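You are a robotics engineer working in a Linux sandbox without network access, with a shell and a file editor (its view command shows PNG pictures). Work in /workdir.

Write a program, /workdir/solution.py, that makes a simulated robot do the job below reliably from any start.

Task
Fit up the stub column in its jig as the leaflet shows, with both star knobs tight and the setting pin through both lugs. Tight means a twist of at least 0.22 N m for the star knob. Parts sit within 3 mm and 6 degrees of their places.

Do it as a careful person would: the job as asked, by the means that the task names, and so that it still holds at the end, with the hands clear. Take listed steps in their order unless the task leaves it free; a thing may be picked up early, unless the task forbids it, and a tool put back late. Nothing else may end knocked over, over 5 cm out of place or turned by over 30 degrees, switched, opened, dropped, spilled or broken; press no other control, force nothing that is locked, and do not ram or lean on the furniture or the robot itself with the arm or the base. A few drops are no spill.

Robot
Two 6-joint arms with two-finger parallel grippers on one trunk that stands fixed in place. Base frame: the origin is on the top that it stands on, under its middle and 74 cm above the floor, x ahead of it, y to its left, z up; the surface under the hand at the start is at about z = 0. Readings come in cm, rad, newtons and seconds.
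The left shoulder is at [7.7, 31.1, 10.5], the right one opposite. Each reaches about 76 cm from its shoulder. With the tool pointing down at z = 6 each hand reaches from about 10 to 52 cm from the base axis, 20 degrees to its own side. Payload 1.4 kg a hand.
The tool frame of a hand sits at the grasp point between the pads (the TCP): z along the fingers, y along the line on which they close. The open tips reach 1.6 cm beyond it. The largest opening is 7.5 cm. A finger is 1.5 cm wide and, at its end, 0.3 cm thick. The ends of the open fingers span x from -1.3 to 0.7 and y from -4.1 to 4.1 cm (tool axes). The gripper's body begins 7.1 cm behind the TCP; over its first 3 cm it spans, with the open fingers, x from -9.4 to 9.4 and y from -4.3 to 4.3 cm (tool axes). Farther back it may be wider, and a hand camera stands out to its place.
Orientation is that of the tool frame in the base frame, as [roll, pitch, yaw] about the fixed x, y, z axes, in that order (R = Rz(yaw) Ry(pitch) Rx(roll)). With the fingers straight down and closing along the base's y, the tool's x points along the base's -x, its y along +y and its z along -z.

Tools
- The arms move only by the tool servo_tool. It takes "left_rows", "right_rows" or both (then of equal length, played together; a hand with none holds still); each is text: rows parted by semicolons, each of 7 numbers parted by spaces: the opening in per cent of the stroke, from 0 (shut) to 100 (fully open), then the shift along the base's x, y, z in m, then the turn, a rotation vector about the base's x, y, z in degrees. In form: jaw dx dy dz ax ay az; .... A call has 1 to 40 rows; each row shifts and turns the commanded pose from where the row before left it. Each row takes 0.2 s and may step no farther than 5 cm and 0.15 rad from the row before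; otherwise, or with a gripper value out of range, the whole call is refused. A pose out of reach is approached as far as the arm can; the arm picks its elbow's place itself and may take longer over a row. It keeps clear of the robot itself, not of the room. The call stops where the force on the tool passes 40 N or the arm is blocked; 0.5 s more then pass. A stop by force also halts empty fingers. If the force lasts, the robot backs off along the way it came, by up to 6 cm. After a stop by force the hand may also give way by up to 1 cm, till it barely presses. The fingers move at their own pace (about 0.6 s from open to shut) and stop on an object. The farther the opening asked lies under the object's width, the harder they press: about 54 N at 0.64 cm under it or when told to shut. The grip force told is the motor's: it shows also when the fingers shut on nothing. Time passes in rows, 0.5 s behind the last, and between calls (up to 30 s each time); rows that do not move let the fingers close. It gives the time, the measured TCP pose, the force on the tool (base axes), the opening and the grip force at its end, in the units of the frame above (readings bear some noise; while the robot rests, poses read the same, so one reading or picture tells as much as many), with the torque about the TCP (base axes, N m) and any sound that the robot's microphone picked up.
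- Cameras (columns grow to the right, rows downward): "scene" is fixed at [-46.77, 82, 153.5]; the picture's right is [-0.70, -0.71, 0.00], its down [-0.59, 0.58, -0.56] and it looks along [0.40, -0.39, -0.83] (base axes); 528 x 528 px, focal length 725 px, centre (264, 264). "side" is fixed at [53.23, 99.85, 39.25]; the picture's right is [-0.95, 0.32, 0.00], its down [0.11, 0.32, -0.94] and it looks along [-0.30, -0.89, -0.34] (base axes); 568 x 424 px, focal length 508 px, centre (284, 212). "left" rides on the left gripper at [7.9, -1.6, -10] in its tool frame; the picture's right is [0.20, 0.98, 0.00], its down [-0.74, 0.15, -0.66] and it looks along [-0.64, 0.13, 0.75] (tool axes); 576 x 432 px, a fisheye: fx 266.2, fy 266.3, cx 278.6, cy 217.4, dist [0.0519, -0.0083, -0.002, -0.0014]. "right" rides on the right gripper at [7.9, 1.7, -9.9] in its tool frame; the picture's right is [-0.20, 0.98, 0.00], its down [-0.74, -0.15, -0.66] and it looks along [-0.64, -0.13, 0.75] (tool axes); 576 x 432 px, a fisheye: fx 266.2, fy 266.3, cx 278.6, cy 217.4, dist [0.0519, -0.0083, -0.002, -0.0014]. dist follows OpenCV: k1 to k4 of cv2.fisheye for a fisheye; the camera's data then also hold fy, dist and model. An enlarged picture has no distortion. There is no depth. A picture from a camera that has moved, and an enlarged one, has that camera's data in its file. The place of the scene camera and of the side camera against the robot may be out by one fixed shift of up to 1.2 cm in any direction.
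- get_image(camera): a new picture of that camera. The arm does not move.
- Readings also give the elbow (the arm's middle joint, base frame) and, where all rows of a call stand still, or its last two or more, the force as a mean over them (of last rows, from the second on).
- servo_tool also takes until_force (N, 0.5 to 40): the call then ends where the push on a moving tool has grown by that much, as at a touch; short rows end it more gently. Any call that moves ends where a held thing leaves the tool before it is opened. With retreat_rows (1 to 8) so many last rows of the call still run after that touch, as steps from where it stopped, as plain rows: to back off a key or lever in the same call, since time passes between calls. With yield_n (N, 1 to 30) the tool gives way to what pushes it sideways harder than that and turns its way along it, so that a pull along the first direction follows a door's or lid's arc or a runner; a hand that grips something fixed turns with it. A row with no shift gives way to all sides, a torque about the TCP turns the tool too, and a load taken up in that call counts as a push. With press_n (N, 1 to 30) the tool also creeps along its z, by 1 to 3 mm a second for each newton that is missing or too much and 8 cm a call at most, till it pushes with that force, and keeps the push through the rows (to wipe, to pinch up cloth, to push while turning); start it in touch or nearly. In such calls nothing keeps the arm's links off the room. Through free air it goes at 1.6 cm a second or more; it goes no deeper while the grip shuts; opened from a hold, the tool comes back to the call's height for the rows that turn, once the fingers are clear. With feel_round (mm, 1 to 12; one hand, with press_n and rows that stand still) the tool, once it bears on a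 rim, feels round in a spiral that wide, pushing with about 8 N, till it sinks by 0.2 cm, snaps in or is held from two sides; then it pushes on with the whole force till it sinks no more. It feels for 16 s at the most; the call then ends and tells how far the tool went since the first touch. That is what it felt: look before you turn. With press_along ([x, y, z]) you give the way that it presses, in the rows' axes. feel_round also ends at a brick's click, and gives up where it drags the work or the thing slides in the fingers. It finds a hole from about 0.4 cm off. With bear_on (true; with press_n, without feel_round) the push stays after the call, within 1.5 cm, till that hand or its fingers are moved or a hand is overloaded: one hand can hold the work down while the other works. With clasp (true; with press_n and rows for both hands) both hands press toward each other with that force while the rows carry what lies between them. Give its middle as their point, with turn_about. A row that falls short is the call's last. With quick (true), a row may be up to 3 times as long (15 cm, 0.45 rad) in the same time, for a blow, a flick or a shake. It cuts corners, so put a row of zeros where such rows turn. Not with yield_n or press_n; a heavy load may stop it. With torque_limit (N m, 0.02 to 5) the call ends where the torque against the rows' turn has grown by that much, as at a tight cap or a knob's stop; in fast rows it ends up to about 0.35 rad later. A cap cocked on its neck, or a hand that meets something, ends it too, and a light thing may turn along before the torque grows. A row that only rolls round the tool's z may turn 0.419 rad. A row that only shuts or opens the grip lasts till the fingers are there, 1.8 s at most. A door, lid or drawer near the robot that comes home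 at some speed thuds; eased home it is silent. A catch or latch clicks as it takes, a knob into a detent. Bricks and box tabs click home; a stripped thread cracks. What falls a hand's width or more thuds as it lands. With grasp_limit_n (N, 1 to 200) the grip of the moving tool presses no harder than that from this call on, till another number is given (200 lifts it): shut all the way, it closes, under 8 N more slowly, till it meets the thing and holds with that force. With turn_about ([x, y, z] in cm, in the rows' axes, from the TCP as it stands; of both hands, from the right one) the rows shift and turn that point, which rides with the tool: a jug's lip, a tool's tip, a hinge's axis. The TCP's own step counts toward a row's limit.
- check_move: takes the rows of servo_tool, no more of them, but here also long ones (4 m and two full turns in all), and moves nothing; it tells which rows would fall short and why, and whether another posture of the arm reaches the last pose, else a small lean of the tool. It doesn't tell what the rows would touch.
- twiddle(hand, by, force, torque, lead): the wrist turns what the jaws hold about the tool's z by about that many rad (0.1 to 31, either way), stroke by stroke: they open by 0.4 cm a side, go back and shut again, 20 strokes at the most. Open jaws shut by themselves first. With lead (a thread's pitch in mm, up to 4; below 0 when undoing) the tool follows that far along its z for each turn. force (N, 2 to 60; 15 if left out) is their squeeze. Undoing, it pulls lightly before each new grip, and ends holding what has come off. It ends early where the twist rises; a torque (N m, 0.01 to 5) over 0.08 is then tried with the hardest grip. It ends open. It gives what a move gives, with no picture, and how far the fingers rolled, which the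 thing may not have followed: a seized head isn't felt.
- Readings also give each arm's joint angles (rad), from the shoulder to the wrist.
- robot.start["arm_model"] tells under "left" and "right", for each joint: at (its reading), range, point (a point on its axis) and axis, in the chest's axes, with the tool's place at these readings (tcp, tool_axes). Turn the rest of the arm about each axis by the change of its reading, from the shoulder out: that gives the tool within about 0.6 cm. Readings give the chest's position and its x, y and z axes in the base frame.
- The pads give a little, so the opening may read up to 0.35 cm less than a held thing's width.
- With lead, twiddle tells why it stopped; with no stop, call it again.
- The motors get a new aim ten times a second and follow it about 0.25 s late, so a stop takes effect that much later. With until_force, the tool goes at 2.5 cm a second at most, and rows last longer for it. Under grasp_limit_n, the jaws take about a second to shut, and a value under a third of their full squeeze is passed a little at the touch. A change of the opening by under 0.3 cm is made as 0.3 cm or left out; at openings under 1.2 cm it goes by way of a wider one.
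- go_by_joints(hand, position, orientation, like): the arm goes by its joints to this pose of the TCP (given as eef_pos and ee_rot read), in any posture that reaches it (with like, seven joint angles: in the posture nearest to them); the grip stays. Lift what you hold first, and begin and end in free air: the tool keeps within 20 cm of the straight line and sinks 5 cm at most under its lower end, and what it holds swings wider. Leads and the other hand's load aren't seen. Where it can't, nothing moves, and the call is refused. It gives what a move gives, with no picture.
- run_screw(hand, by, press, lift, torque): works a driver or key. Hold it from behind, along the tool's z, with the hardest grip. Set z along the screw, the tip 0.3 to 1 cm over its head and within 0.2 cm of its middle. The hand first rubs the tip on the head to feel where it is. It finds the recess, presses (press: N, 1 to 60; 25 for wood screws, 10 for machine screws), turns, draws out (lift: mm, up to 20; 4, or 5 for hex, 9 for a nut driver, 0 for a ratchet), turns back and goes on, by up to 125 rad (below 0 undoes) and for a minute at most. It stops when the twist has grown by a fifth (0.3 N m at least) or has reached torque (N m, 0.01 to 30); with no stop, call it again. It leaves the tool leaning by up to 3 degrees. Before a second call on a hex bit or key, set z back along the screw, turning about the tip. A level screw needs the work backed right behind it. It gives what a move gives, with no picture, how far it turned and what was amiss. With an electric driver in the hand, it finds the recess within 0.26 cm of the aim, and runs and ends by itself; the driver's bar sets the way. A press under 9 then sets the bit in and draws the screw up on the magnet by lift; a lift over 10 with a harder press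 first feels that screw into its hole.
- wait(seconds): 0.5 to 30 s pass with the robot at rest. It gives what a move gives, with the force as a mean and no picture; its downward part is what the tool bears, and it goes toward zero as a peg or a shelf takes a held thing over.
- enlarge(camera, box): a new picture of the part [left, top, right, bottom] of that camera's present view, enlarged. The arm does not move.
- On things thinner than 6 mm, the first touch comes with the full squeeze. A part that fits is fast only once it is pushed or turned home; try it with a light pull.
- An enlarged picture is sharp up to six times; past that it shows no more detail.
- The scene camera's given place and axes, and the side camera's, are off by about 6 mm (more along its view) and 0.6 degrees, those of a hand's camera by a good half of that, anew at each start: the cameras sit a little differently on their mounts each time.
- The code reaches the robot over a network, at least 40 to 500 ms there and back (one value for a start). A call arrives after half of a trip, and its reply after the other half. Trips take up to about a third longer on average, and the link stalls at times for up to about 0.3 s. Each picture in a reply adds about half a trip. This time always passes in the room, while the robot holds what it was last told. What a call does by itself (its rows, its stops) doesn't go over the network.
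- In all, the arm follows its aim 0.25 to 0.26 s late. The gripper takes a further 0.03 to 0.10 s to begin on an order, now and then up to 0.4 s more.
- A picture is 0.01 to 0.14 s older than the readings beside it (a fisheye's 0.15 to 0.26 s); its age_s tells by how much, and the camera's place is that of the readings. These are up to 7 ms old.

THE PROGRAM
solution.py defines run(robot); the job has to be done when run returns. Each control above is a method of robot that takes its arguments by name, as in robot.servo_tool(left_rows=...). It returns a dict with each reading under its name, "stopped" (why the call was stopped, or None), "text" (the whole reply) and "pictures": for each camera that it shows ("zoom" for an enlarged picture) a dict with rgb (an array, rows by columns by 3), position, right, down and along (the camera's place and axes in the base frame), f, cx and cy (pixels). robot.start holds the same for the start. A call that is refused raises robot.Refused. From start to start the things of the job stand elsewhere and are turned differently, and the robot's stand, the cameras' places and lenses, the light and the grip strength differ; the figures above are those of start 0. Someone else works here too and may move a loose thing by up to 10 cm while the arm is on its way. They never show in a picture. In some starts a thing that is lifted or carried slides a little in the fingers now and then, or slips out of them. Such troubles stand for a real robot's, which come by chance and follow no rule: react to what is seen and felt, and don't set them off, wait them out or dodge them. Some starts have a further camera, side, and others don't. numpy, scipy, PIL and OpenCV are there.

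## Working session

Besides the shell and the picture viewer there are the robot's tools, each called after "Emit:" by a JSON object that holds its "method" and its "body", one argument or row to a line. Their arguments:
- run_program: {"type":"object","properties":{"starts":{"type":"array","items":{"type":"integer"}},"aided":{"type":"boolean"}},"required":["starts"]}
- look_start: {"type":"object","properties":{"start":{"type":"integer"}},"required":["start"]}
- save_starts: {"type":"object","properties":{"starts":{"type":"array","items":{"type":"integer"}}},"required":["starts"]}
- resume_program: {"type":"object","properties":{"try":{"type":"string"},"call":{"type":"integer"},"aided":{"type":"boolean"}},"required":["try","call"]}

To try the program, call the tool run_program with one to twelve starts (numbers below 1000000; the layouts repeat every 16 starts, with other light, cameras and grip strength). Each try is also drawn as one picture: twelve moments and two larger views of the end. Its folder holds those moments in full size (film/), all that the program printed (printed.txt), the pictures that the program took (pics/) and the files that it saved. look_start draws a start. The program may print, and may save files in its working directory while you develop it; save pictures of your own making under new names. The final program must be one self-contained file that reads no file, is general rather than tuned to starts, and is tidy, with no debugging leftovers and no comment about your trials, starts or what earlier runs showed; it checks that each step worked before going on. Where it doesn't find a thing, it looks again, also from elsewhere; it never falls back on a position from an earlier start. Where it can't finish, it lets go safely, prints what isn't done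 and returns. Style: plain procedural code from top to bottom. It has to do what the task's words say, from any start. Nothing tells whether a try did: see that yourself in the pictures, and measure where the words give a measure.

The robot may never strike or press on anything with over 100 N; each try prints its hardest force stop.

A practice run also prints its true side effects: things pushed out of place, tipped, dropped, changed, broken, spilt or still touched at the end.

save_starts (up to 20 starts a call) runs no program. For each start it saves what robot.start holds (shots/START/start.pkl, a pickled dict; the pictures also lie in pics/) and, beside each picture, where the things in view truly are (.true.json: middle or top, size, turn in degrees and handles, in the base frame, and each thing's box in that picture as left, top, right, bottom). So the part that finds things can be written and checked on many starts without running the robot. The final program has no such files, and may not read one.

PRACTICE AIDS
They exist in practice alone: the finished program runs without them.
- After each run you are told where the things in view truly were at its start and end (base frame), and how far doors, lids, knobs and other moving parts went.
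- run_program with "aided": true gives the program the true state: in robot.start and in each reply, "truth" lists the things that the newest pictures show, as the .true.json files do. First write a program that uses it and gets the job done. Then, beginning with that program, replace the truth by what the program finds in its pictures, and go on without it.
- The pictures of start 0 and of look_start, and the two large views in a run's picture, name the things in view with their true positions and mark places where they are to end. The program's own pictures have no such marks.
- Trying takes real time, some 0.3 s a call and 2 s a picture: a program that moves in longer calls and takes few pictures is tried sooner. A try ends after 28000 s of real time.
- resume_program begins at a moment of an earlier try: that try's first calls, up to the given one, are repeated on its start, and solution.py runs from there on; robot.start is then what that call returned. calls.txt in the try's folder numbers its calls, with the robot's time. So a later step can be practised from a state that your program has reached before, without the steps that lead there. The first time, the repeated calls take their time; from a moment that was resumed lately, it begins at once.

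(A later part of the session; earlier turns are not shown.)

```bash
cd /workdir/dev; cat geo.py kin.py track.py
```

```text
import itertools
import numpy as np
import cv2
from scipy.optimize import least_squares
from scipy.spatial.transform import Rotation

# ---------------------------------------------------------------- poses (cm, degrees)

def pose(position=(0, 0, 0), rotation=None):
    M = np.eye(4)
    M[:3, 3] = position
    if rotation is not None:
        M[:3, :3] = rotation
    return M


def shift(x=0.0, y=0.0, z=0.0):
    return pose((x, y, z))


def turn(axis, degrees):
    return pose(rotation=Rotation.from_euler(axis, degrees, degrees=True).as_matrix())


def flat(x, y, z, yaw):
    return shift(x, y, z) @ turn('z', yaw)


def inverse(M):
    return pose(-M[:3, :3].T @ M[:3, 3], M[:3, :3].T)


def apply(M, points):
    return np.asarray(points, float) @ M[:3, :3].T + M[:3, 3]


def from_twist(v):
    return pose(v[:3], Rotation.from_rotvec(v[3:]).as_matrix())


def to_twist(M):
    return np.r_[M[:3, 3], Rotation.from_matrix(M[:3, :3]).as_rotvec()]


def yaw_of(M):
    return np.degrees(np.arctan2(M[1, 0], M[0, 0]))


def wrap(angle, period=360.0):
    return (angle + period / 2) % period - period / 2


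def unit(v):
    return v / (np.linalg.norm(v, axis=-1, keepdims=True) + 1e-12)


# ---------------------------------------------------------------- cameras

def camera_pose(picture):
    u, _, vt = np.linalg.svd(np.array([picture['right'], picture['down'], picture['along']], float).T)
    return pose(picture['position'], u @ vt)


def project(picture, P):
    """Pixels of points given in the camera's own frame."""
    if 'dist' not in picture:
        return picture['f'] * P[..., :2] / np.maximum(P[..., 2:], 1e-3) + (picture['cx'], picture['cy'])
    r = np.hypot(P[..., 0], P[..., 1]) + 1e-9
    angle = np.minimum(np.arctan2(r, P[..., 2]), 1.5)
    k, a = picture['dist'], angle * angle
    scale = angle * (1 + a * (k[0] + a * (k[1] + a * (k[2] + a * k[3])))) / r
    return P[..., :2] * scale[..., None] * (picture['f'], picture['fy']) + (picture['cx'], picture['cy'])


def sight(picture, pixels):
    """Unit rays of pixels, in the camera's own frame."""
    xy = (np.asarray(pixels, float) - (picture['cx'], picture['cy'])) / (picture['f'], picture.get('fy', picture['f']))
    if 'dist' not in picture:
        return unit(np.concatenate([xy, np.ones_like(xy[..., :1])], -1))
    r = np.linalg.norm(xy, axis=-1, keepdims=True) + 1e-9
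    angle, k = r.copy(), picture['dist']
    for _ in range(8):
        a = angle * angle
        angle = r / (1 + a * (k[0] + a * (k[1] + a * (k[2] + a * k[3]))))
    return np.concatenate([xy / r * np.sin(angle), np.cos(angle)], -1)


def on_level(picture, camera, pixels, z):
    d = sight(picture, pixels) @ camera[:3, :3].T
    return camera[:3, 3] + d * ((z - camera[2, 3]) / np.minimum(d[..., 2], -1e-3))[..., None]


# ---------------------------------------------------------------- solids

def solid(faces):
    """A mesh from plane faces; each is a list of loops, the outer one anticlockwise from outside."""
    triangles, owner, normals, sides = [], [], [], {}
    for loops in faces:
        outer = np.array(loops[0], float)
        normal = unit(np.cross(outer, np.roll(outer, -1, 0)).sum(0))
        for loop in loops:
            loop = np.array(loop, float)
            for i in range(1, len(loop) - 1):
                triangles.append(loop[[0, i, i + 1]])
                owner.append(len(normals))
            for a, b in zip(loop, np.roll(loop, -1, 0)):
                key = frozenset((tuple(a.round(6)), tuple(b.round(6))))
                sides.setdefault(key, [a, b]).append(normal)
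        normals.append(normal)
    edges = np.array([s for s in sides.values() if len(s) == 4])
    return {'triangles': np.array(triangles), 'owner': np.array(owner), 'normals': np.array(normals)[owner],
            'edges': edges[:, :2], 'beside': edges[:, 2:]}


def anticlockwise(outline):
    p = np.array(outline, float)
    q = np.roll(p, -1, 0)
    return p if (p[:, 0] * q[:, 1] - p[:, 1] * q[:, 0]).sum() > 0 else p[::-1]


def prism(outline, z0, z1, holes=()):
    loops = [anticlockwise(outline)] + [anticlockwise(h)[::-1] for h in holes]
    faces = [[[(x, y, z1) for x, y in loop] for loop in loops], [[(x, y, z0) for x, y in loop[::-1]] for loop in loops]]
    for loop in loops:
        for a, b in zip(loop, np.roll(loop, -1, 0)):
            faces.append([[(*a, z0), (*b, z0), (*b, z1), (*a, z1)]])
    return solid(faces)


def loft(rings):
    """A solid through rings of points, each anticlockwise about the way to the next."""
    faces = [[rings[0][::-1]], [rings[-1]]]
    for low, high in zip(rings, rings[1:]):
        for i in range(len(low)):
            faces.append([[low[i - 1], low[i], high[i], high[i - 1]]])
    return solid(faces)


def circle(x, y, radius, n=20):
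    a = np.arange(n) * 2 * np.pi / n
    return np.c_[x + radius * np.cos(a), y + radius * np.sin(a)]


def oblong(x, y, length, width, chamfer=0.0):
    a, b, c = length / 2, width / 2, chamfer
    if not c:
        return np.array([(-a, -b), (a, -b), (a, b), (-a, b)]) + (x, y)
    return np.array([(c - a, -b), (a - c, -b), (a, c - b), (a, b - c), (a - c, b), (c - a, b), (-a, b - c), (-a, c - b)]) + (x, y)


def lathe(x, y, profile, n=20):
    return loft([[(*p, z) for p in circle(x, y, radius, n)] for radius, z in profile])


def moved(mesh, M):
    R = M[:3, :3].T
    return dict(mesh, triangles=apply(M, mesh['triangles']), edges=apply(M, mesh['edges']),
                normals=mesh['normals'] @ R, beside=mesh['beside'] @ R)


def joined(meshes):
    first = np.cumsum([0] + [m['owner'][-1] + 1 for m in meshes])
    whole = {key: np.concatenate([m[key] for m in meshes]) for key in ('triangles', 'normals', 'edges', 'beside')}
    return dict(whole, owner=np.concatenate([m['owner'] + n for m, n in zip(meshes, first)]))


def hidden(points, mesh, eye, slack=0.04):
    """Which points the mesh hides from the eye; all three are in one frame."""
    corners = mesh['triangles'] - eye
    depth = np.einsum('ij,ij->i', corners[:, 0], mesh['normals'])
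    front = depth < 0
    covered = np.zeros(len(points), bool)
    if not front.any() or not len(points):
        return covered
    corners, normals, depth = corners[front], mesh['normals'][front], depth[front]
    distance = np.linalg.norm(points - eye, axis=1)
    rays = (points - eye) / distance[:, None]
    spokes = unit(corners.reshape(-1, 3))
    middle = unit(spokes.mean(0))
    cone = (spokes @ middle).min()
    near = np.flatnonzero(rays @ middle >= (cone if cone > 0 else -1))
    rays = rays[near] + (1.1e-6, 2.3e-6, 0.7e-6)
    above = sum((rays @ np.cross(corners[:, i - 1], corners[:, i]).T > 0).astype(np.int8) for i in range(3))
    starts = np.flatnonzero(np.diff(mesh['owner'][front], prepend=-1))
    winding = np.add.reduceat((above == 0).astype(np.int8) - (above == 3), starts, axis=1)
    reach = depth[starts] / np.minimum(rays @ normals[starts].T, -1e-9)
    covered[near] = ((winding != 0) & (reach < distance[near, None] - slack)).any(1)
    return covered


#DEV{
import os, pickle, time
np.set_printoptions(precision=2, suppress=True, linewidth=200)
def note(*a):
    with open('log.txt', 'a') as f:
        print(*[round(float(x), 2) if isinstance(x, (float, np.floating)) else x for x in a], file=f)
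#DEV}
from geo import *

# ---------------------------------------------------------------- the arms

SIDE = {'left': 1.0, 'right': -1.0}
DOWN = pose(rotation=np.diag([-1.0, 1.0, -1.0]))
UPPER_ARM, FOREARM, WRIST, HAND = 26.4, (24.5, 6.0), 7.4, (-4.4, 0.0, -16.63)
LOWEST = np.array([-2.5, -1.536, 0.035, -1.536, -1.536, -2.06])
HIGHEST = np.array([2.5, 2.059, 3.054, 1.536, 1.536, 2.06])


def spin(axis, angle):
    i, j = (axis + 1) % 3, (axis + 2) % 3
    M = np.zeros(np.shape(angle) + (4, 4))
    M[..., axis, axis] = M[..., 3, 3] = 1
    M[..., i, i] = M[..., j, j] = np.cos(angle)
    M[..., j, i] = np.sin(angle)
    M[..., i, j] = -M[..., j, i]
    return M


def links(hand, q):
    """The frames of the six joints and of the tool, for one set of angles or for many."""
    frames = [shift(6, 30 * SIDE[hand], 10.5) @ spin(2, q[..., 0])]
    frames.append(frames[-1] @ shift(2) @ spin(1, q[..., 1]))
    frames.append(frames[-1] @ shift(z=UPPER_ARM) @ spin(1, q[..., 2] - np.pi / 2))
    frames.append(frames[-1] @ shift(FOREARM[0], 0, FOREARM[1]) @ spin(1, q[..., 3] - np.pi / 2))
    frames.append(frames[-1] @ shift(z=-WRIST) @ spin(0, q[..., 4]))
    frames.append(frames[-1] @ spin(2, q[..., 5]))
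    return frames + [frames[-1] @ shift(*HAND) @ DOWN]


def jacobian(hand, q):
    frames = links(hand, q)
    axes = np.array([frame[:3, axis] for frame, axis in zip(frames, (2, 1, 1, 1, 0, 2))])
    levers = frames[-1][:3, 3] - np.array([frame[:3, 3] for frame in frames[:6]])
    return np.vstack([np.cross(axes, levers).T, axes.T])


def joints_for(hand, tool):
    """The joint angles for a tool pose, limits aside; None beyond the arm's length."""
    wrist = tool @ DOWN @ shift(*-np.array(HAND))
    x, y, z = wrist[:3, 3] - (6, 30 * SIDE[hand], 10.5)
    yaw = np.arctan2(y, x)
    R = spin(2, -yaw)[:3, :3] @ wrist[:3, :3]
    pitch = np.arctan2(R[0, 2], R[2, 2])
    r, z = np.hypot(x, y) - 2 + WRIST * np.sin(pitch), z + WRIST * np.cos(pitch)
    forearm = np.hypot(*FOREARM)
    cosine = (r * r + z * z - UPPER_ARM ** 2 - forearm ** 2) / (2 * UPPER_ARM * forearm)
    if abs(cosine) > 1:
        return None
    bend = np.arccos(cosine)
    shoulder = np.arctan2(r, z) - np.arctan2(forearm * np.sin(bend), UPPER_ARM + forearm * cosine)
    elbow = bend + np.arctan2(FOREARM[1], FOREARM[0])
    return np.array([yaw, shoulder, elbow, pitch + np.pi - shoulder - elbow,
                     -np.arcsin(np.clip(R[1, 2], -1, 1)), np.arctan2(R[1, 0], R[1, 1])])


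def aimed(position, heading, lean=0.0):
    """A tool pose whose camera looks toward the heading; the fingers lean forward from straight down."""
    return flat(*position, heading) @ turn('y', -lean) @ DOWN


def tool_read(reply, hand):
    return pose(reply[hand + '_eef_pos'], Rotation.from_euler('xyz', reply[hand + '_ee_rot']).as_matrix())
from kin import *

# ---------------------------------------------------------------- fitting edges of known shapes to pictures
# A scene maps names to nodes. A node stands at a pose in its parent's frame and may be moved by the fit;
# its doubt is a 6 x 6 root of the covariance of that pose.

def doubt(x=0.0, y=0.0, z=0.0, roll=0.0, pitch=0.0, yaw=0.0):
    return np.diag([x, y, z, *np.radians([roll, pitch, yaw])])


def node(parent, at, mesh=None, root=None, traced=True):
    return {'parent': parent, 'at': at, 'mesh': mesh, 'root': root, 'traced': traced, 'u': np.zeros(6)}


def lineage(scene, name):
    return [] if name is None else [name] + lineage(scene, scene[name]['parent'])


def local(n):
    return n['at'] if n['root'] is None else n['at'] @ from_twist(n['root'] @ n['u'])


def placed(scene, name):
    return np.eye(4) if name is None else placed(scene, scene[name]['parent']) @ local(scene[name])


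def gradients(picture, blur):
    """Colour gradients of the picture, in units of what counts as a clear edge."""
    store = picture.setdefault('gradients', {})
    if blur not in store:
        image = cv2.GaussianBlur(16 * np.sqrt(picture['rgb'].astype(np.float32) + 6), (0, 0), blur)
        gx, gy = cv2.Sobel(image, -1, 1, 0), cv2.Sobel(image, -1, 0, 1)
        grain = np.median(np.linalg.norm(gx[::5, ::5], axis=2))
        clear = max(3.5 * grain, 36 / (blur + 0.5))
        store[blur] = gx / clear, gy / clear
    return store[blur]


def in_picture(picture, pixels, border=3):
    height, width = picture['rgb'].shape[:2]
    inside = ((pixels > border) & (pixels < (width - border, height - border))).all(-1)
    if 'dist' in picture:
        inside &= np.linalg.norm(pixels - (picture['cx'], picture['cy']), axis=-1) < 1.03 * picture['f']
    return inside


def edge_points(picture, mesh, M, spacing):
    """Points along the mesh's edges that face the camera, with their ways, in the mesh's frame."""
    edges, beside = mesh['edges'], mesh['beside']
    facing = np.einsum('ijk,ik->ij', beside, inverse(M)[:3, 3] - edges.mean(1)) > 0
    sharp = np.einsum('ij,ij->i', beside[:, 0], beside[:, 1]) < 0.8
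    edges = edges[np.where(sharp, facing.any(1), facing[:, 0] != facing[:, 1])]
    ends = unit(apply(M, edges))
    length = picture['f'] * np.linalg.norm(ends[:, 1] - ends[:, 0], axis=1) / spacing
    marks = np.arange(0.5, length.sum())
    which = np.searchsorted(np.cumsum(length), marks)
    part = (np.cumsum(length)[which] - marks) / length[which]
    way = edges[which, 1] - edges[which, 0]
    points = edges[which, 0] + way * part[:, None]
    seen = apply(M, points)
    keep = (seen[:, 2] > 1) & in_picture(picture, project(picture, seen))
    return points[keep], unit(way[keep])


def outline(scene, picture, camera, spacing):
    """The edge points that the camera should see: owner, place in the owner's frame, pixel and normal."""
    to_camera = inverse(placed(scene, camera))
    frames = {name: to_camera @ placed(scene, name) for name, n in scene.items() if n['mesh'] is not None}
    owner, own, points, ways = [], [], [], []
    for name, M in frames.items():
        if scene[name]['traced']:
            P, way = edge_points(picture, scene[name]['mesh'], M, spacing)
            owner += [name] * len(P)
            own.append(P)
            points.append(apply(M, P))
            ways.append(way @ M[:3, :3].T)
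    owner, own, points, ways = np.array(owner, str), np.vstack(own), np.vstack(points), np.vstack(ways)
    keep = np.ones(len(points), bool)
    for name, M in frames.items():
        back = inverse(M)
        keep[keep] = ~hidden(apply(back, points[keep]), scene[name]['mesh'], back[:3, 3])
    pixels = project(picture, points[keep])
    along = unit(project(picture, points[keep] + 0.01 * ways[keep]) - pixels)
    return {'owner': owner[keep], 'own': own[keep], 'points': points[keep], 'pixels': pixels,
            'normals': np.c_[-along[:, 1], along[:, 0]]}


def edges_near(picture, pixels, normals, radius):
    """Offsets along each normal, and strengths, of the best few edges that run the right way."""
    gx, gy = gradients(picture, 0.8 if radius < 8 else 1.4)
    steps = np.arange(-radius - 1, radius + 2)
    along = np.c_[normals[:, 1], -normals[:, 0]]
    across_sum = along_sum = 0
    for aside in (-1.5, 0, 1.5):
        at = (pixels[:, None] + normals[:, None] * steps[:, None] + along[:, None] * aside - 0.5).astype(np.float32)
        x, y = (cv2.remap(g, at[..., 0], at[..., 1], cv2.INTER_LINEAR) for g in (gx, gy))
        across_sum = across_sum + x * normals[:, :1, None] + y * normals[:, 1:, None]
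        along_sum = along_sum + x * along[:, :1, None] + y * along[:, 1:, None]
    g = np.linalg.norm(across_sum, axis=2) / 3
    clean = g - np.linalg.norm(along_sum, axis=2) / 2
    before, here, after = g[:, :-2], g[:, 1:-1], g[:, 2:]
    strength = np.where((here >= after) & (here > before) & (clean[:, 1:-1] > 0.25), clean[:, 1:-1], 0)
    offsets = steps[1:-1] + 0.5 * (before - after) / np.minimum(before - 2 * here + after, -1e-6)
    best = np.argsort(-strength, axis=1)[:, :4]
    strength = np.take_along_axis(strength, best, 1)
    return np.take_along_axis(offsets, best, 1).clip(-99, 99), strength / np.sqrt(1 + strength ** 2)


def fit(scene, views, radii, spacing=5):
    """Moves the doubtful nodes onto the edges in the views, each a picture and its camera's node."""
    free = [name for name, n in scene.items() if n['root'] is not None]
    for radius in radii:
        found = []
        for picture, camera in views:
            seen = outline(scene, picture, camera, spacing)
            if len(seen['own']):
                found.append((picture, camera, seen, *edges_near(picture, seen['pixels'], seen['normals'], radius)))
        for width in radius * np.array([0.6, 0.45, 0.33, 0.25]):
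            H = np.eye(6 * len(free))
            b = -np.concatenate([scene[name]['u'] for name in free])
            poses = {name: placed(scene, name) for name in scene}
            support = {}
            for picture, camera, seen, offsets, strengths in found:
                to_camera = inverse(poses[camera])
                for name in np.unique(seen['owner']):
                    rows = seen['owner'] == name
                    P, normals = apply(to_camera @ poses[name], seen['own'][rows]), seen['normals'][rows]
                    pixels = project(picture, P)
                    slope = np.stack([((project(picture, P + step) - pixels) * normals).sum(1) for step in 1e-3 * np.eye(3)], 1) * 1e3
                    misses = offsets[rows] - ((pixels - seen['pixels'][rows]) * normals).sum(1)[:, None]
                    likely = strengths[rows] * np.exp(-0.5 * (misses / width) ** 2)
                    pick = np.arange(len(P)), likely.argmax(1)
                    weight = likely[pick] / (likely[pick] + 0.25) / max(width, 1.0) ** 2
                    carriers, eyes = lineage(scene, name), lineage(scene, camera)
                    J = np.zeros((len(P), len(b)))
                    for k, other in enumerate(free):
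                        sign = (other in carriers) - (other in eyes)
                        if sign:
                            M = to_camera @ poses[other]
                            pull = slope @ M[:3, :3]
                            J[:, 6 * k:6 * k + 6] = sign * np.c_[pull, np.cross(apply(inverse(M), P), pull)] @ scene[other]['root']
                    H += J.T @ (J * weight[:, None])
                    b += J.T @ (misses[pick] * weight)
                    support[name] = support.get(name, 0) + np.array([(strengths[rows] * np.exp(-0.5 * misses ** 2)).max(1).sum(), len(P)])
            for name, step in zip(free, np.linalg.solve(H, b).reshape(-1, 6)):
                scene[name]['u'] = scene[name]['u'] + step
    covariance = np.linalg.inv(H)
    for k, name in enumerate(free):
        root = scene[name]['root']
        scene[name]['covariance'] = root @ covariance[6 * k:6 * k + 6, 6 * k:6 * k + 6] @ root.T
    for name, n in scene.items():
        n['matched'], n['expected'] = support.get(name, (0.0, 0.0))


def edge_maps(picture, blur):
    """For each of eight directions, how near each pixel is to an edge across that direction."""
    store = picture.setdefault('maps', {})
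    if not store:
        gx, gy = gradients(picture, 0.8)
        xx, xy, yy = (gx * gx).sum(2), (gx * gy).sum(2), (gy * gy).sum(2)
        store[0] = []
        for angle in np.arange(8) * np.pi / 8:
            c, s = np.float32(np.cos(angle)), np.float32(np.sin(angle))
            across = np.maximum(c * c * xx + 2 * c * s * xy + s * s * yy, 0)
            strength = np.maximum(np.sqrt(across) - 1.5 * np.sqrt(np.maximum(xx + yy - across, 0)) - 0.2, 0)
            store[0].append(strength / (1 + strength))
    if blur not in store:
        reach = np.ones((2 * int(blur / 2) + 1,) * 2, np.uint8)
        store[blur] = np.array([cv2.GaussianBlur(cv2.dilate(m, reach), (0, 0), blur) for m in store[0]])
        store[blur][:, [0, -1]] = store[blur][:, :, [0, -1]] = 0
    return store[blur]


def search(scene, name, picture, camera, blurs=(6, 4, 2.5, 1.5, 1), count=1500):
    """Tries many poses of one node within its doubt and moves it to the one that meets most edges."""
    n = scene[name]
    seen = outline(scene, picture, camera, 4)
    is_eye = name in lineage(scene, camera)
    rows = np.flatnonzero([(name in lineage(scene, owner)) != is_eye for owner in seen['owner']])
    if len(rows) < 8:
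        return
    rows = rows[np.linspace(0, len(rows) - 1, min(len(rows), 260)).astype(int)]
    bins = np.round(np.arctan2(seen['normals'][rows, 1], seen['normals'][rows, 0]) / (np.pi / 8)).astype(int) % 8
    to_camera = inverse(placed(scene, camera))
    rest = to_camera @ placed(scene, n['parent']) @ n['at']
    now = to_camera @ placed(scene, name)
    own = apply(inverse(rest if is_eye else now), seen['points'][rows])
    height, width = picture['rgb'].shape[:2]
    rng = np.random.default_rng(0)
    used = np.abs(n['root']).sum(0) > 0
    tries = np.vstack([n['u'], rng.normal(size=(2 * count, 6)) * used])
    for blur in np.repeat(blurs, 2):
        twists = tries @ n['root'].T
        R = Rotation.from_rotvec(twists[:, 3:]).as_matrix()
        if is_eye:
            P = apply(now, (own - twists[:, None, :3]) @ R)
        else:
            P = apply(rest, own @ R.transpose(0, 2, 1) + twists[:, None, :3])
        pixels = project(picture, P).astype(int)
        score = edge_maps(picture, blur)[bins, pixels[..., 1].clip(0, height - 1), pixels[..., 0].clip(0, width - 1)].mean(1)
        order = np.argsort(0.002 * (tries ** 2).sum(1) - score)
        best = tries[order[:max(count // 25, 12)]]
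        first, second, third = (best[rng.integers(len(best), size=count)] for _ in range(3))
        tries = np.vstack([best, first + rng.uniform(0.1, 0.7, (count, 1)) * (second - third)])
    n['u'] = best[0]
```

```bash
cd /workdir/dev; cat parts.py arm.py
```

```text
from track import *

# ---------------------------------------------------------------- the shapes of things
# Each thing's frame lies on the face that it rests on. Blocks are what the arms keep clear of.

BOTH = (-1, 1)
UPRIGHT = turn('x', 90)
BOARD = turn('y', -32)


def jig_mesh():
    solids = [prism(oblong(0, 0, 19, 30, 0.4), 0, 2, [circle(a * 7.8, y, 0.8, 14) for a in BOTH for y in range(-10, 11, 5)])]
    for a in BOTH:
        solids += [lathe(a * 4.8, -a * 4.8, [(0.65, 2), (0.65, 2.9), (0.3, 3.72)], 14),
                   lathe(a * 4.5, a * 9, [(0.5, 2), (0.5, 4.62)], 14),
                   prism(oblong(a * 4.5, a * 12.1, 3.55, 1.8), 2, 2.58)]
        for b in BOTH:
            solids += [prism(oblong(a * 4.5 + b * 1.565, a * 12.1, 0.4, 1.55), 2.58, 3.2),
                       prism(circle(a * 8.1, b * 13.6, 0.5, 14), 2, 2.03)]
    return joined(solids)


def holder_mesh():
    solids = [prism(oblong(0, 0, 15.5, 20), 0, 2)]
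    for a in BOTH:
        solids.append(prism(oblong(4.25 + a * 2.3, -5.5, 0.8, 4), 2, 2.8))
        solids += [prism(oblong(4.25 + a * 2.3, -5.5 + b * 1.06, 0.8, 0.58), 2.8, 3.2) for b in BOTH]
    return joined(solids)


def rest_mesh():
    return joined([prism(oblong(0, 0, 15, 23.5), 0, 0.8)] + [prism(oblong(a * 3.05, 0, 1, 22.5), 0.8, 2) for a in BOTH])


def sole_mesh():
    holes = [oblong(0, 0, 5.1, 5.1)] + [circle(a * 4.8, b * 4.8, 0.705, 16) for a in BOTH for b in BOTH]
    holes += [oblong(a * 4.5, 0, 2, 0.66) for a in BOTH] + [oblong(0, a * 4.5, 0.66, 2) for a in BOTH]
    return prism(oblong(0, 0, 13, 13, 0.2), 0, 0.6, holes)


def head_mesh():
    holes = [oblong(a * 2.35, 0, 0.4, 2.1) for a in BOTH] + [oblong(0, a * 1.6, 2.4, 0.66) for a in BOTH]
    return prism(oblong(0, 0, 9.4, 5.6, 0.2), 0, 0.6, holes)


def post_mesh():
    tube = prism(oblong(0, 0, 5, 5, 0.2), 0, 10, [oblong(0, 0, 4.4, 4.4, 0.1)])
    return joined([tube] + [prism(oblong(a * 2.35, 0, 0.3, 2), 10, 10.6) for a in BOTH])


def knob_mesh():
    angle = np.arange(36) * np.pi / 18
    radius = 1.76 + 0.2 * np.cos(6 * angle)
    star = np.c_[radius * np.cos(angle), radius * np.sin(angle)]
    return joined([prism(star, 0.9, 2.4, [circle(0, 0, 0.54)]), lathe(0, 0, [(1.25, 0), (1.25, 0.9)], 24)])


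def tabbed(profile, tab, holes=()):
    """An upright plate whose profile begins and ends on its foot, with a tab below."""
    under = [(-tab / 2, 0), (-tab / 2, -0.6), (tab / 2, -0.6), (tab / 2, 0)]
    return moved(prism(under + profile, -0.3, 0.3, holes), UPRIGHT)


MESH = {
    'jig': jig_mesh(), 'holder': holder_mesh(), 'rest': rest_mesh(),
    'leaflet': moved(prism(oblong(0, 0, 0.3, 42), 0, 30), inverse(BOARD)),
    'sole': sole_mesh(), 'head': head_mesh(), 'post': post_mesh(), 'knob': knob_mesh(),
    'strap': prism(oblong(0, 0, 7, 2.4, 0.2), 0, 1, [circle(0, 0, 0.58)]),
    'gusset': tabbed([(1.8, 0), (1.8, 1.15), (-0.3, 6), (-1.9, 6), (-1.9, 0.6), (-1.3, 0)], 1.9),
    'lug': tabbed([(2.2, 0), (2.2, 4.1), (1.9, 4.4), (-1.9, 4.4), (-2.2, 4.1), (-2.2, 0)], 2.3, [circle(0, 2.6, 0.7)]),
    'pin': moved(lathe(0, 0, [(0.34, -4.5), (0.6, -3.55), (0.6, 3.55), (0.34, 4.5)], 24), turn('y', 90))}


def block(x, y, length, width, low, high, frame=np.eye(4)):
    return frame @ shift(x, y, (low + high) / 2), np.array([length, width, high - low]) / 2


BLOCKS = {
    'jig': [block(0, 0, 19, 30, 0, 2)] + [b for a in BOTH for b in (
        block(a * 4.8, -a * 4.8, 1.2, 1.2, 2, 3.7), block(a * 4.5, a * 9, 1, 1, 2, 4.6), block(a * 4.5, a * 12.1, 3.6, 1.8, 2, 3.2))],
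    'holder': [block(0, 0, 15.5, 20, 0, 2)] + [b for a in BOTH for b in (
        block(4.25 + a * 2.3, -5.5, 0.8, 4, 2, 2.8), block(4.25 + a * 2.3, -5.5, 0.8, 2.7, 2.8, 3.2))],
    'rest': [block(0, 0, 15, 23.5, 0, 0.8)] + [block(a * 3.05, 0, 1, 22.5, 0.8, 2) for a in BOTH],
    'leaflet': [block(5, 0, 11, 43, 0, 31, inverse(BOARD)), block(10, 0, 20, 43, 0, 1)],
    'sole': [block(0, 0, 13, 13, 0, 0.6)], 'head': [block(0, 0, 9.4, 5.6, 0, 0.6)],
    'post': [block(0, 0, 5, 5, 0, 10), block(0, 0, 5, 2, 10, 10.6)],
    'knob': [block(0, 0, 3.8, 3.8, 0, 2.4)], 'strap': [block(0, 0, 7, 2.4, 0, 1)],
    'gusset': [block(-0.05, 0, 3.7, 0.6, -0.6, 2.5), block(-0.35, 0, 3.1, 0.6, 2.5, 4.2), block(-0.7, 0, 2.4, 0.6, 4.2, 6)],
    'lug': [block(0, 0, 4.4, 0.6, -0.6, 4.4)], 'pin': [block(0, 0, 9, 1.2, -0.6, 0.6)]}

# A finger's sections in the tool frame: z, front, back, and its inner and outer side beyond the opening.
FINGER = [(-6.3, 0.55, -7.9, 0.4, 2.7), (-3.3, 0.42, -5.18, 0.216, 1.646), (-1.09, 0.37, -3.2, 0.085, 0.76),
          (0.2, 0.36, -2.03, 0.005, 0.538), (1.6, 0.37, -0.756, 0.0, 0.285)]
PALM = prism(oblong(-4.3, 0, 10.6, 9.8), -16, -6.3)


def fingers_mesh(opening, spare=0.0):
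    fingers = []
    for side in BOTH:
        rings = []
        for z, front, back, inner, outer in FINGER:
            ring = [(back - spare, inner - spare), (front + spare, inner - spare),
                    (front + spare, outer + spare), (back - spare, inner + 0.25 + spare)]
            rings.append([(x, side * (opening / 2 + y), z + spare) for x, y in ring[::side]])
        fingers.append(loft(rings))
    return joined(fingers)
from parts import *

# ---------------------------------------------------------------- keeping clear
# The cell is a dict: the robot, its newest readings, the things (a scene) and each hand's calibration and load.

STROKE = 7.5
STAND = [block(0, 0, 11, 11, 0, 9), block(-3, 0, 9, 9, 9, 30), block(-8, 0, 14, 16, 30, 80)] + [
    b for side in BOTH for b in (block(6, 30 * side, 11, 11, 0, 15), block(5, 30 * side, 9, 21, 0, 2))]
ARM_BALLS = {1: [(0, 0, z, 4.3) for z in (10, 16, 21)],
             2: [(0, 0, 0, 5.2), (5, 0, 5, 4.6), (11, 0, 6, 4), (17, 0, 6, 4), (24.5, 0, 6, 4.6)],
             3: [(0, 0, -7.4, 4.6), (4, 0, -7.4, 3.6), (-4, 0, -7.4, 3.6)]}


class Trouble(Exception):
    """A step did not work."""


def kind_of(name):
    return name.split()[0]


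def hand_balls(hand, opening):
    """Balls, as x, y, z and radius in the tool frame, that wrap the gripper and its camera."""
    z = np.r_[np.arange(1.6, -2, -0.45), -2.6, -3.4, -4.4, -5.4]
    front, back, inner, outer = (np.interp(z, *np.array(FINGER).T[[0, k]]) for k in range(1, 5))
    front = np.maximum(front, 0.7)
    balls = [np.c_[x, side * (opening / 2 + y), z, 0 * z] for side in BOTH
             for x, y in ((front, inner), (front, outer), (back, inner), (back, inner + 0.3), ((front + back) / 2, outer * 0.8))]
    balls.append([(x, y, -7.4, 1.1) for x in np.linspace(-8.5, 0, 6) for y in np.linspace(-4, 4, 6)])
    balls.append([(0, side * (opening / 2 + 1.7), -6.8, 1.1) for side in BOTH])
    balls.append([(-4.4, 0, z, 3.6) for z in (-11, -14, -17)])
    balls.append([(x, -SIDE[hand] * (0.2 * x), z, r) for x, z, r in ((1, -11, 1.8), (3.5, -11, 1.5), (5.8, -11, 1.6), (8.3, -10.5, 2.1))])
    return np.vstack(balls)


def thing_balls(kind, M):
    points = []
    for frame, half in BLOCKS[kind]:
        grid = np.meshgrid(*(np.linspace(-h, h, int(np.ceil(h / 0.8)) + 1) for h in half))
        grid = np.stack(grid, -1).reshape(-1, 3)
        points.append(apply(M @ frame, grid[(np.abs(grid) > half - 1e-6).sum(1) > 1]))
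    points = np.vstack(points)
    return np.c_[points, np.zeros(len(points))]


def carried(frames, balls):
    balls = np.asarray(balls, float)
    centres = balls[:, :3] @ frames[:, :3, :3].transpose(0, 2, 1) + frames[:, None, :3, 3]
    return np.concatenate([centres, np.tile(balls[:, 3:], (len(frames), 1, 1))], 2)


def joints_read(cell, hand):
    a, side = cell['now'][hand + '_joint angles'], SIDE[hand]
    return np.array([-a[0] * side, a[1], a[3], a[4], (a[5] - np.pi / 2) * side, a[6] * side])


def joints_now(cell, hand):
    return joints_read(cell, hand) + cell[hand]['offsets']


def tool_now(cell, hand):
    """Where the tool truly is: the readings, with the joints' offsets and what the last look added."""
    q, drift = joints_read(cell, hand), cell[hand]['drift']
    tool = tool_read(cell['now'], hand) @ inverse(links(hand, q)[-1]) @ links(hand, q + cell[hand]['offsets'])[-1]
    return pose(tool[:3, 3] + drift[:3, 3], drift[:3, :3] @ tool[:3, :3])


def obstacles(cell, hand=None, without=()):
    """The blocks round an arm, the other arm's among them if a hand is named."""
    things = cell['things']
    blocks = STAND + cell['unseen']
    for name in things:
        if name not in without and things[name]['parent'] not in SIDE and name not in SIDE:
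            M = placed(things, name)
            blocks = blocks + [(M @ frame, half) for frame, half in BLOCKS[kind_of(name)]]
    if hand:
        other = 'right' if hand == 'left' else 'left'
        frames = links(other, joints_now(cell, other))
        blocks = blocks + [block(0, 0, 10, 10, 0, 31, frames[1]), block(11, 0, 36, 10, -4, 11, frames[2]),
                           block(0, 0, 15, 10, -12, 4, frames[3]), block(0, 0, 21, 13, -20, 2, frames[6])]
    return np.array([inverse(frame) for frame, _ in blocks]), np.array([half for _, half in blocks])


def clearance(cell, hand, q, balls, blocks):
    """The least gap, for each row of joint angles, between the arm and the table, the blocks and itself."""
    frames = links(hand, np.atleast_2d(q))
    limbs = np.concatenate([carried(frames[k], b) for k, b in ARM_BALLS.items()], 1)
    gripper = carried(frames[-1], balls)
    own = gripper[:, (balls[:, 3] > 0) & (balls[:, 3] < 3)][:, :, None] - limbs[:, None, :8] * (1, 1, 1, -1)
    least = (np.linalg.norm(own[..., :3], axis=3) - own[..., 3]).min((1, 2)) + 2
    everything = np.concatenate([limbs[:, 3:], gripper], 1)
    centres, radii = everything[..., :3], everything[..., 3]
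    least = np.minimum(least, (centres[..., 2] - radii).min(1))
    for back, half in zip(*blocks):
        tools = np.linalg.norm(np.maximum(np.abs(apply(back, frames[-1][:, :3, 3])) - half, 0), axis=1)
        if tools.min() < 25 or half.max() > 7:
            outside = np.abs(apply(back, centres)) - half
            gap = np.linalg.norm(np.maximum(outside, 0), axis=2) + np.minimum(outside.max(2), 0)
            least = np.minimum(least, (gap - radii).min(1))
    return least


def leeway(q):
    """How far the nearest joint is from its limit."""
    return -1.0 if q is None else np.minimum(q - LOWEST, HIGHEST - q).min()


def load_balls(cell, hand):
    balls = [hand_balls(hand, cell['now'][hand + '_grip_width'])]
    for name, thing in cell['things'].items():
        if thing['parent'] == hand:
            balls.append(thing_balls(kind_of(name), thing['at']))
    return np.vstack(balls)


def between(a, b, step=0.04):
    return np.linspace(a, b, int(np.abs(b - a).max() / step) + 2)


def route(cell, hand, goal):
    """Joint angles to pass through, so that the arm and its load stay clear on the way to the goal."""
    start, balls, blocks = joints_now(cell, hand), load_balls(cell, hand), obstacles(cell, hand)
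    ends = np.array([start, goal])
    places, gaps = links(hand, ends)[-1][:, :3, 3], clearance(cell, hand, ends, balls, blocks)

    def free(a, b):
        for step in (0.2, 0.03):
            q = between(a, b, step)
            away = np.linalg.norm(links(hand, q)[-1][:, None, :3, 3] - places, axis=2)
            if (clearance(cell, hand, q, balls, blocks) < np.minimum(2.5, (gaps - 0.15 + 0.15 * away).min(1))).any():
                return False
        return True

    if free(start, goal):
        return [start, goal]
    rng = np.random.default_rng(0)
    for spread in (0.3, 0.6, 1.0, 1.5):
        near = []
        for end in ends:
            tries = end + spread * (rng.normal(size=(40, 6)) * (0.3, 0.25, 0.3, 0.3, 0.3, 0.4) + (0, -0.4, 0, 0.1, 0, 0))
            tries = np.clip(tries, LOWEST + 0.1, HIGHEST - 0.1)
            near.append([end] + list(itertools.islice((q for q in tries if q[2] > 0.4 and free(end, q)), 8)))
        pairs = sorted(itertools.product(*near), key=lambda p: np.linalg.norm(np.diff([start, *p, goal], axis=0), axis=1).sum())
        for a, b in pairs[1:]:
            if free(a, b):
                return [start] + [q for q in (a, b) if not (q == ends).all(1).any()] + [goal]
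    raise Trouble(f'the {hand} arm has no clear way')


# ---------------------------------------------------------------- moving

def step_between(a, b):
    """The shift, and the turn about the TCP, from one pose to another, in the base's axes."""
    return np.r_[b[:3, 3] - a[:3, 3], Rotation.from_matrix(b[:3, :3] @ a[:3, :3].T).as_rotvec()]


def servo(cell, hand, steps, **options):
    jaw = 100 * cell[hand]['jaw'] / STROKE
    rows = [' '.join(f'{v:.5f}' for v in (jaw, *step[:3] / 100, *np.degrees(step[3:]))) for step in np.array(steps, float)]
    for first in range(0, len(rows), 40):
        cell['now'] = cell['robot'].servo_tool(**{hand + '_rows': ';'.join(rows[first:first + 40])}, **options)
        if cell['now']['stopped']:
            break
    cell['things'][hand]['at'] = tool_now(cell, hand)
    return cell['now']['stopped']


def eased(count):
    t = np.linspace(0, 1, count + 1)
    return t * t * (3 - 2 * t)


def travel(cell, hand, goal):
    """Goes through free air to these joint angles."""
    cell[hand]['drift'] = np.eye(4)
    stops = np.array(route(cell, hand, goal)) - cell[hand]['offsets']
    for stop in stops[1:]:
        start = joints_read(cell, hand)
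        tools = links(hand, np.linspace(start, stop, 21))[-1]
        pace = np.abs([step_between(a, b) for a, b in zip(tools, tools[1:])])
        count = int(30 * max(np.linalg.norm(pace[:, :3], axis=1).max() / 3.5, np.linalg.norm(pace[:, 3:], axis=1).max() / 0.13)) + 3
        tools = links(hand, start + eased(count)[:, None] * (stop - start))[-1]
        if servo(cell, hand, [step_between(a, b) for a, b in zip(tools, tools[1:])]):
            raise Trouble(f'the {hand} arm was stopped on its way')


def step_to(cell, hand, tool):
    """The step of the readings that takes the true tool to this pose."""
    step = step_between(tool_now(cell, hand), tool)
    read, true = jacobian(hand, joints_read(cell, hand)), jacobian(hand, joints_now(cell, hand))
    weights = np.array([1, 1, 1, 20, 20, 20])
    A = true * weights[:, None]
    return step + (read - true) @ np.linalg.solve(A.T @ A + 0.5 * np.eye(6), A.T @ (step * weights))


def glide(cell, hand, tool, speed=1.0, **options):
    """Goes straight to a pose close by, by so many cm a row."""
    step = step_to(cell, hand, tool)
    count = int(1.5 * max(np.linalg.norm(step[:3]) / speed, np.linalg.norm(step[3:]) / 0.06)) + 1
    return servo(cell, hand, np.diff(eased(count))[:, None] * step, **options)


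def miss(cell, hand, tool, point=(0, 0, 0)):
    """How far, in cm and degrees, a point of the tool is from where this pose would put it."""
    step = step_between(tool_now(cell, hand) @ shift(*point), tool @ shift(*point))
    return np.linalg.norm(step[:3]), np.degrees(np.linalg.norm(step[3:]))


def settle(cell, hand, tool, within=0.1, point=(0, 0, 0), tries=6):
    """Nudges the tool until it rests at the pose in spite of the joints' friction."""
    for _ in range(tries):
        far, turned = miss(cell, hand, tool, point)
        if far < within and turned < 0.2 + 6 * within:
            return True
        if servo(cell, hand, [step_to(cell, hand, tool) * 0.45] * 2):
            return False
    return False


def open_to(cell, hand, opening, **options):
    cell[hand]['jaw'] = float(np.clip(opening, 0, STROKE))
    servo(cell, hand, np.zeros((3, 6)), **options)
    return cell['now'][hand + '_grip_width']
```

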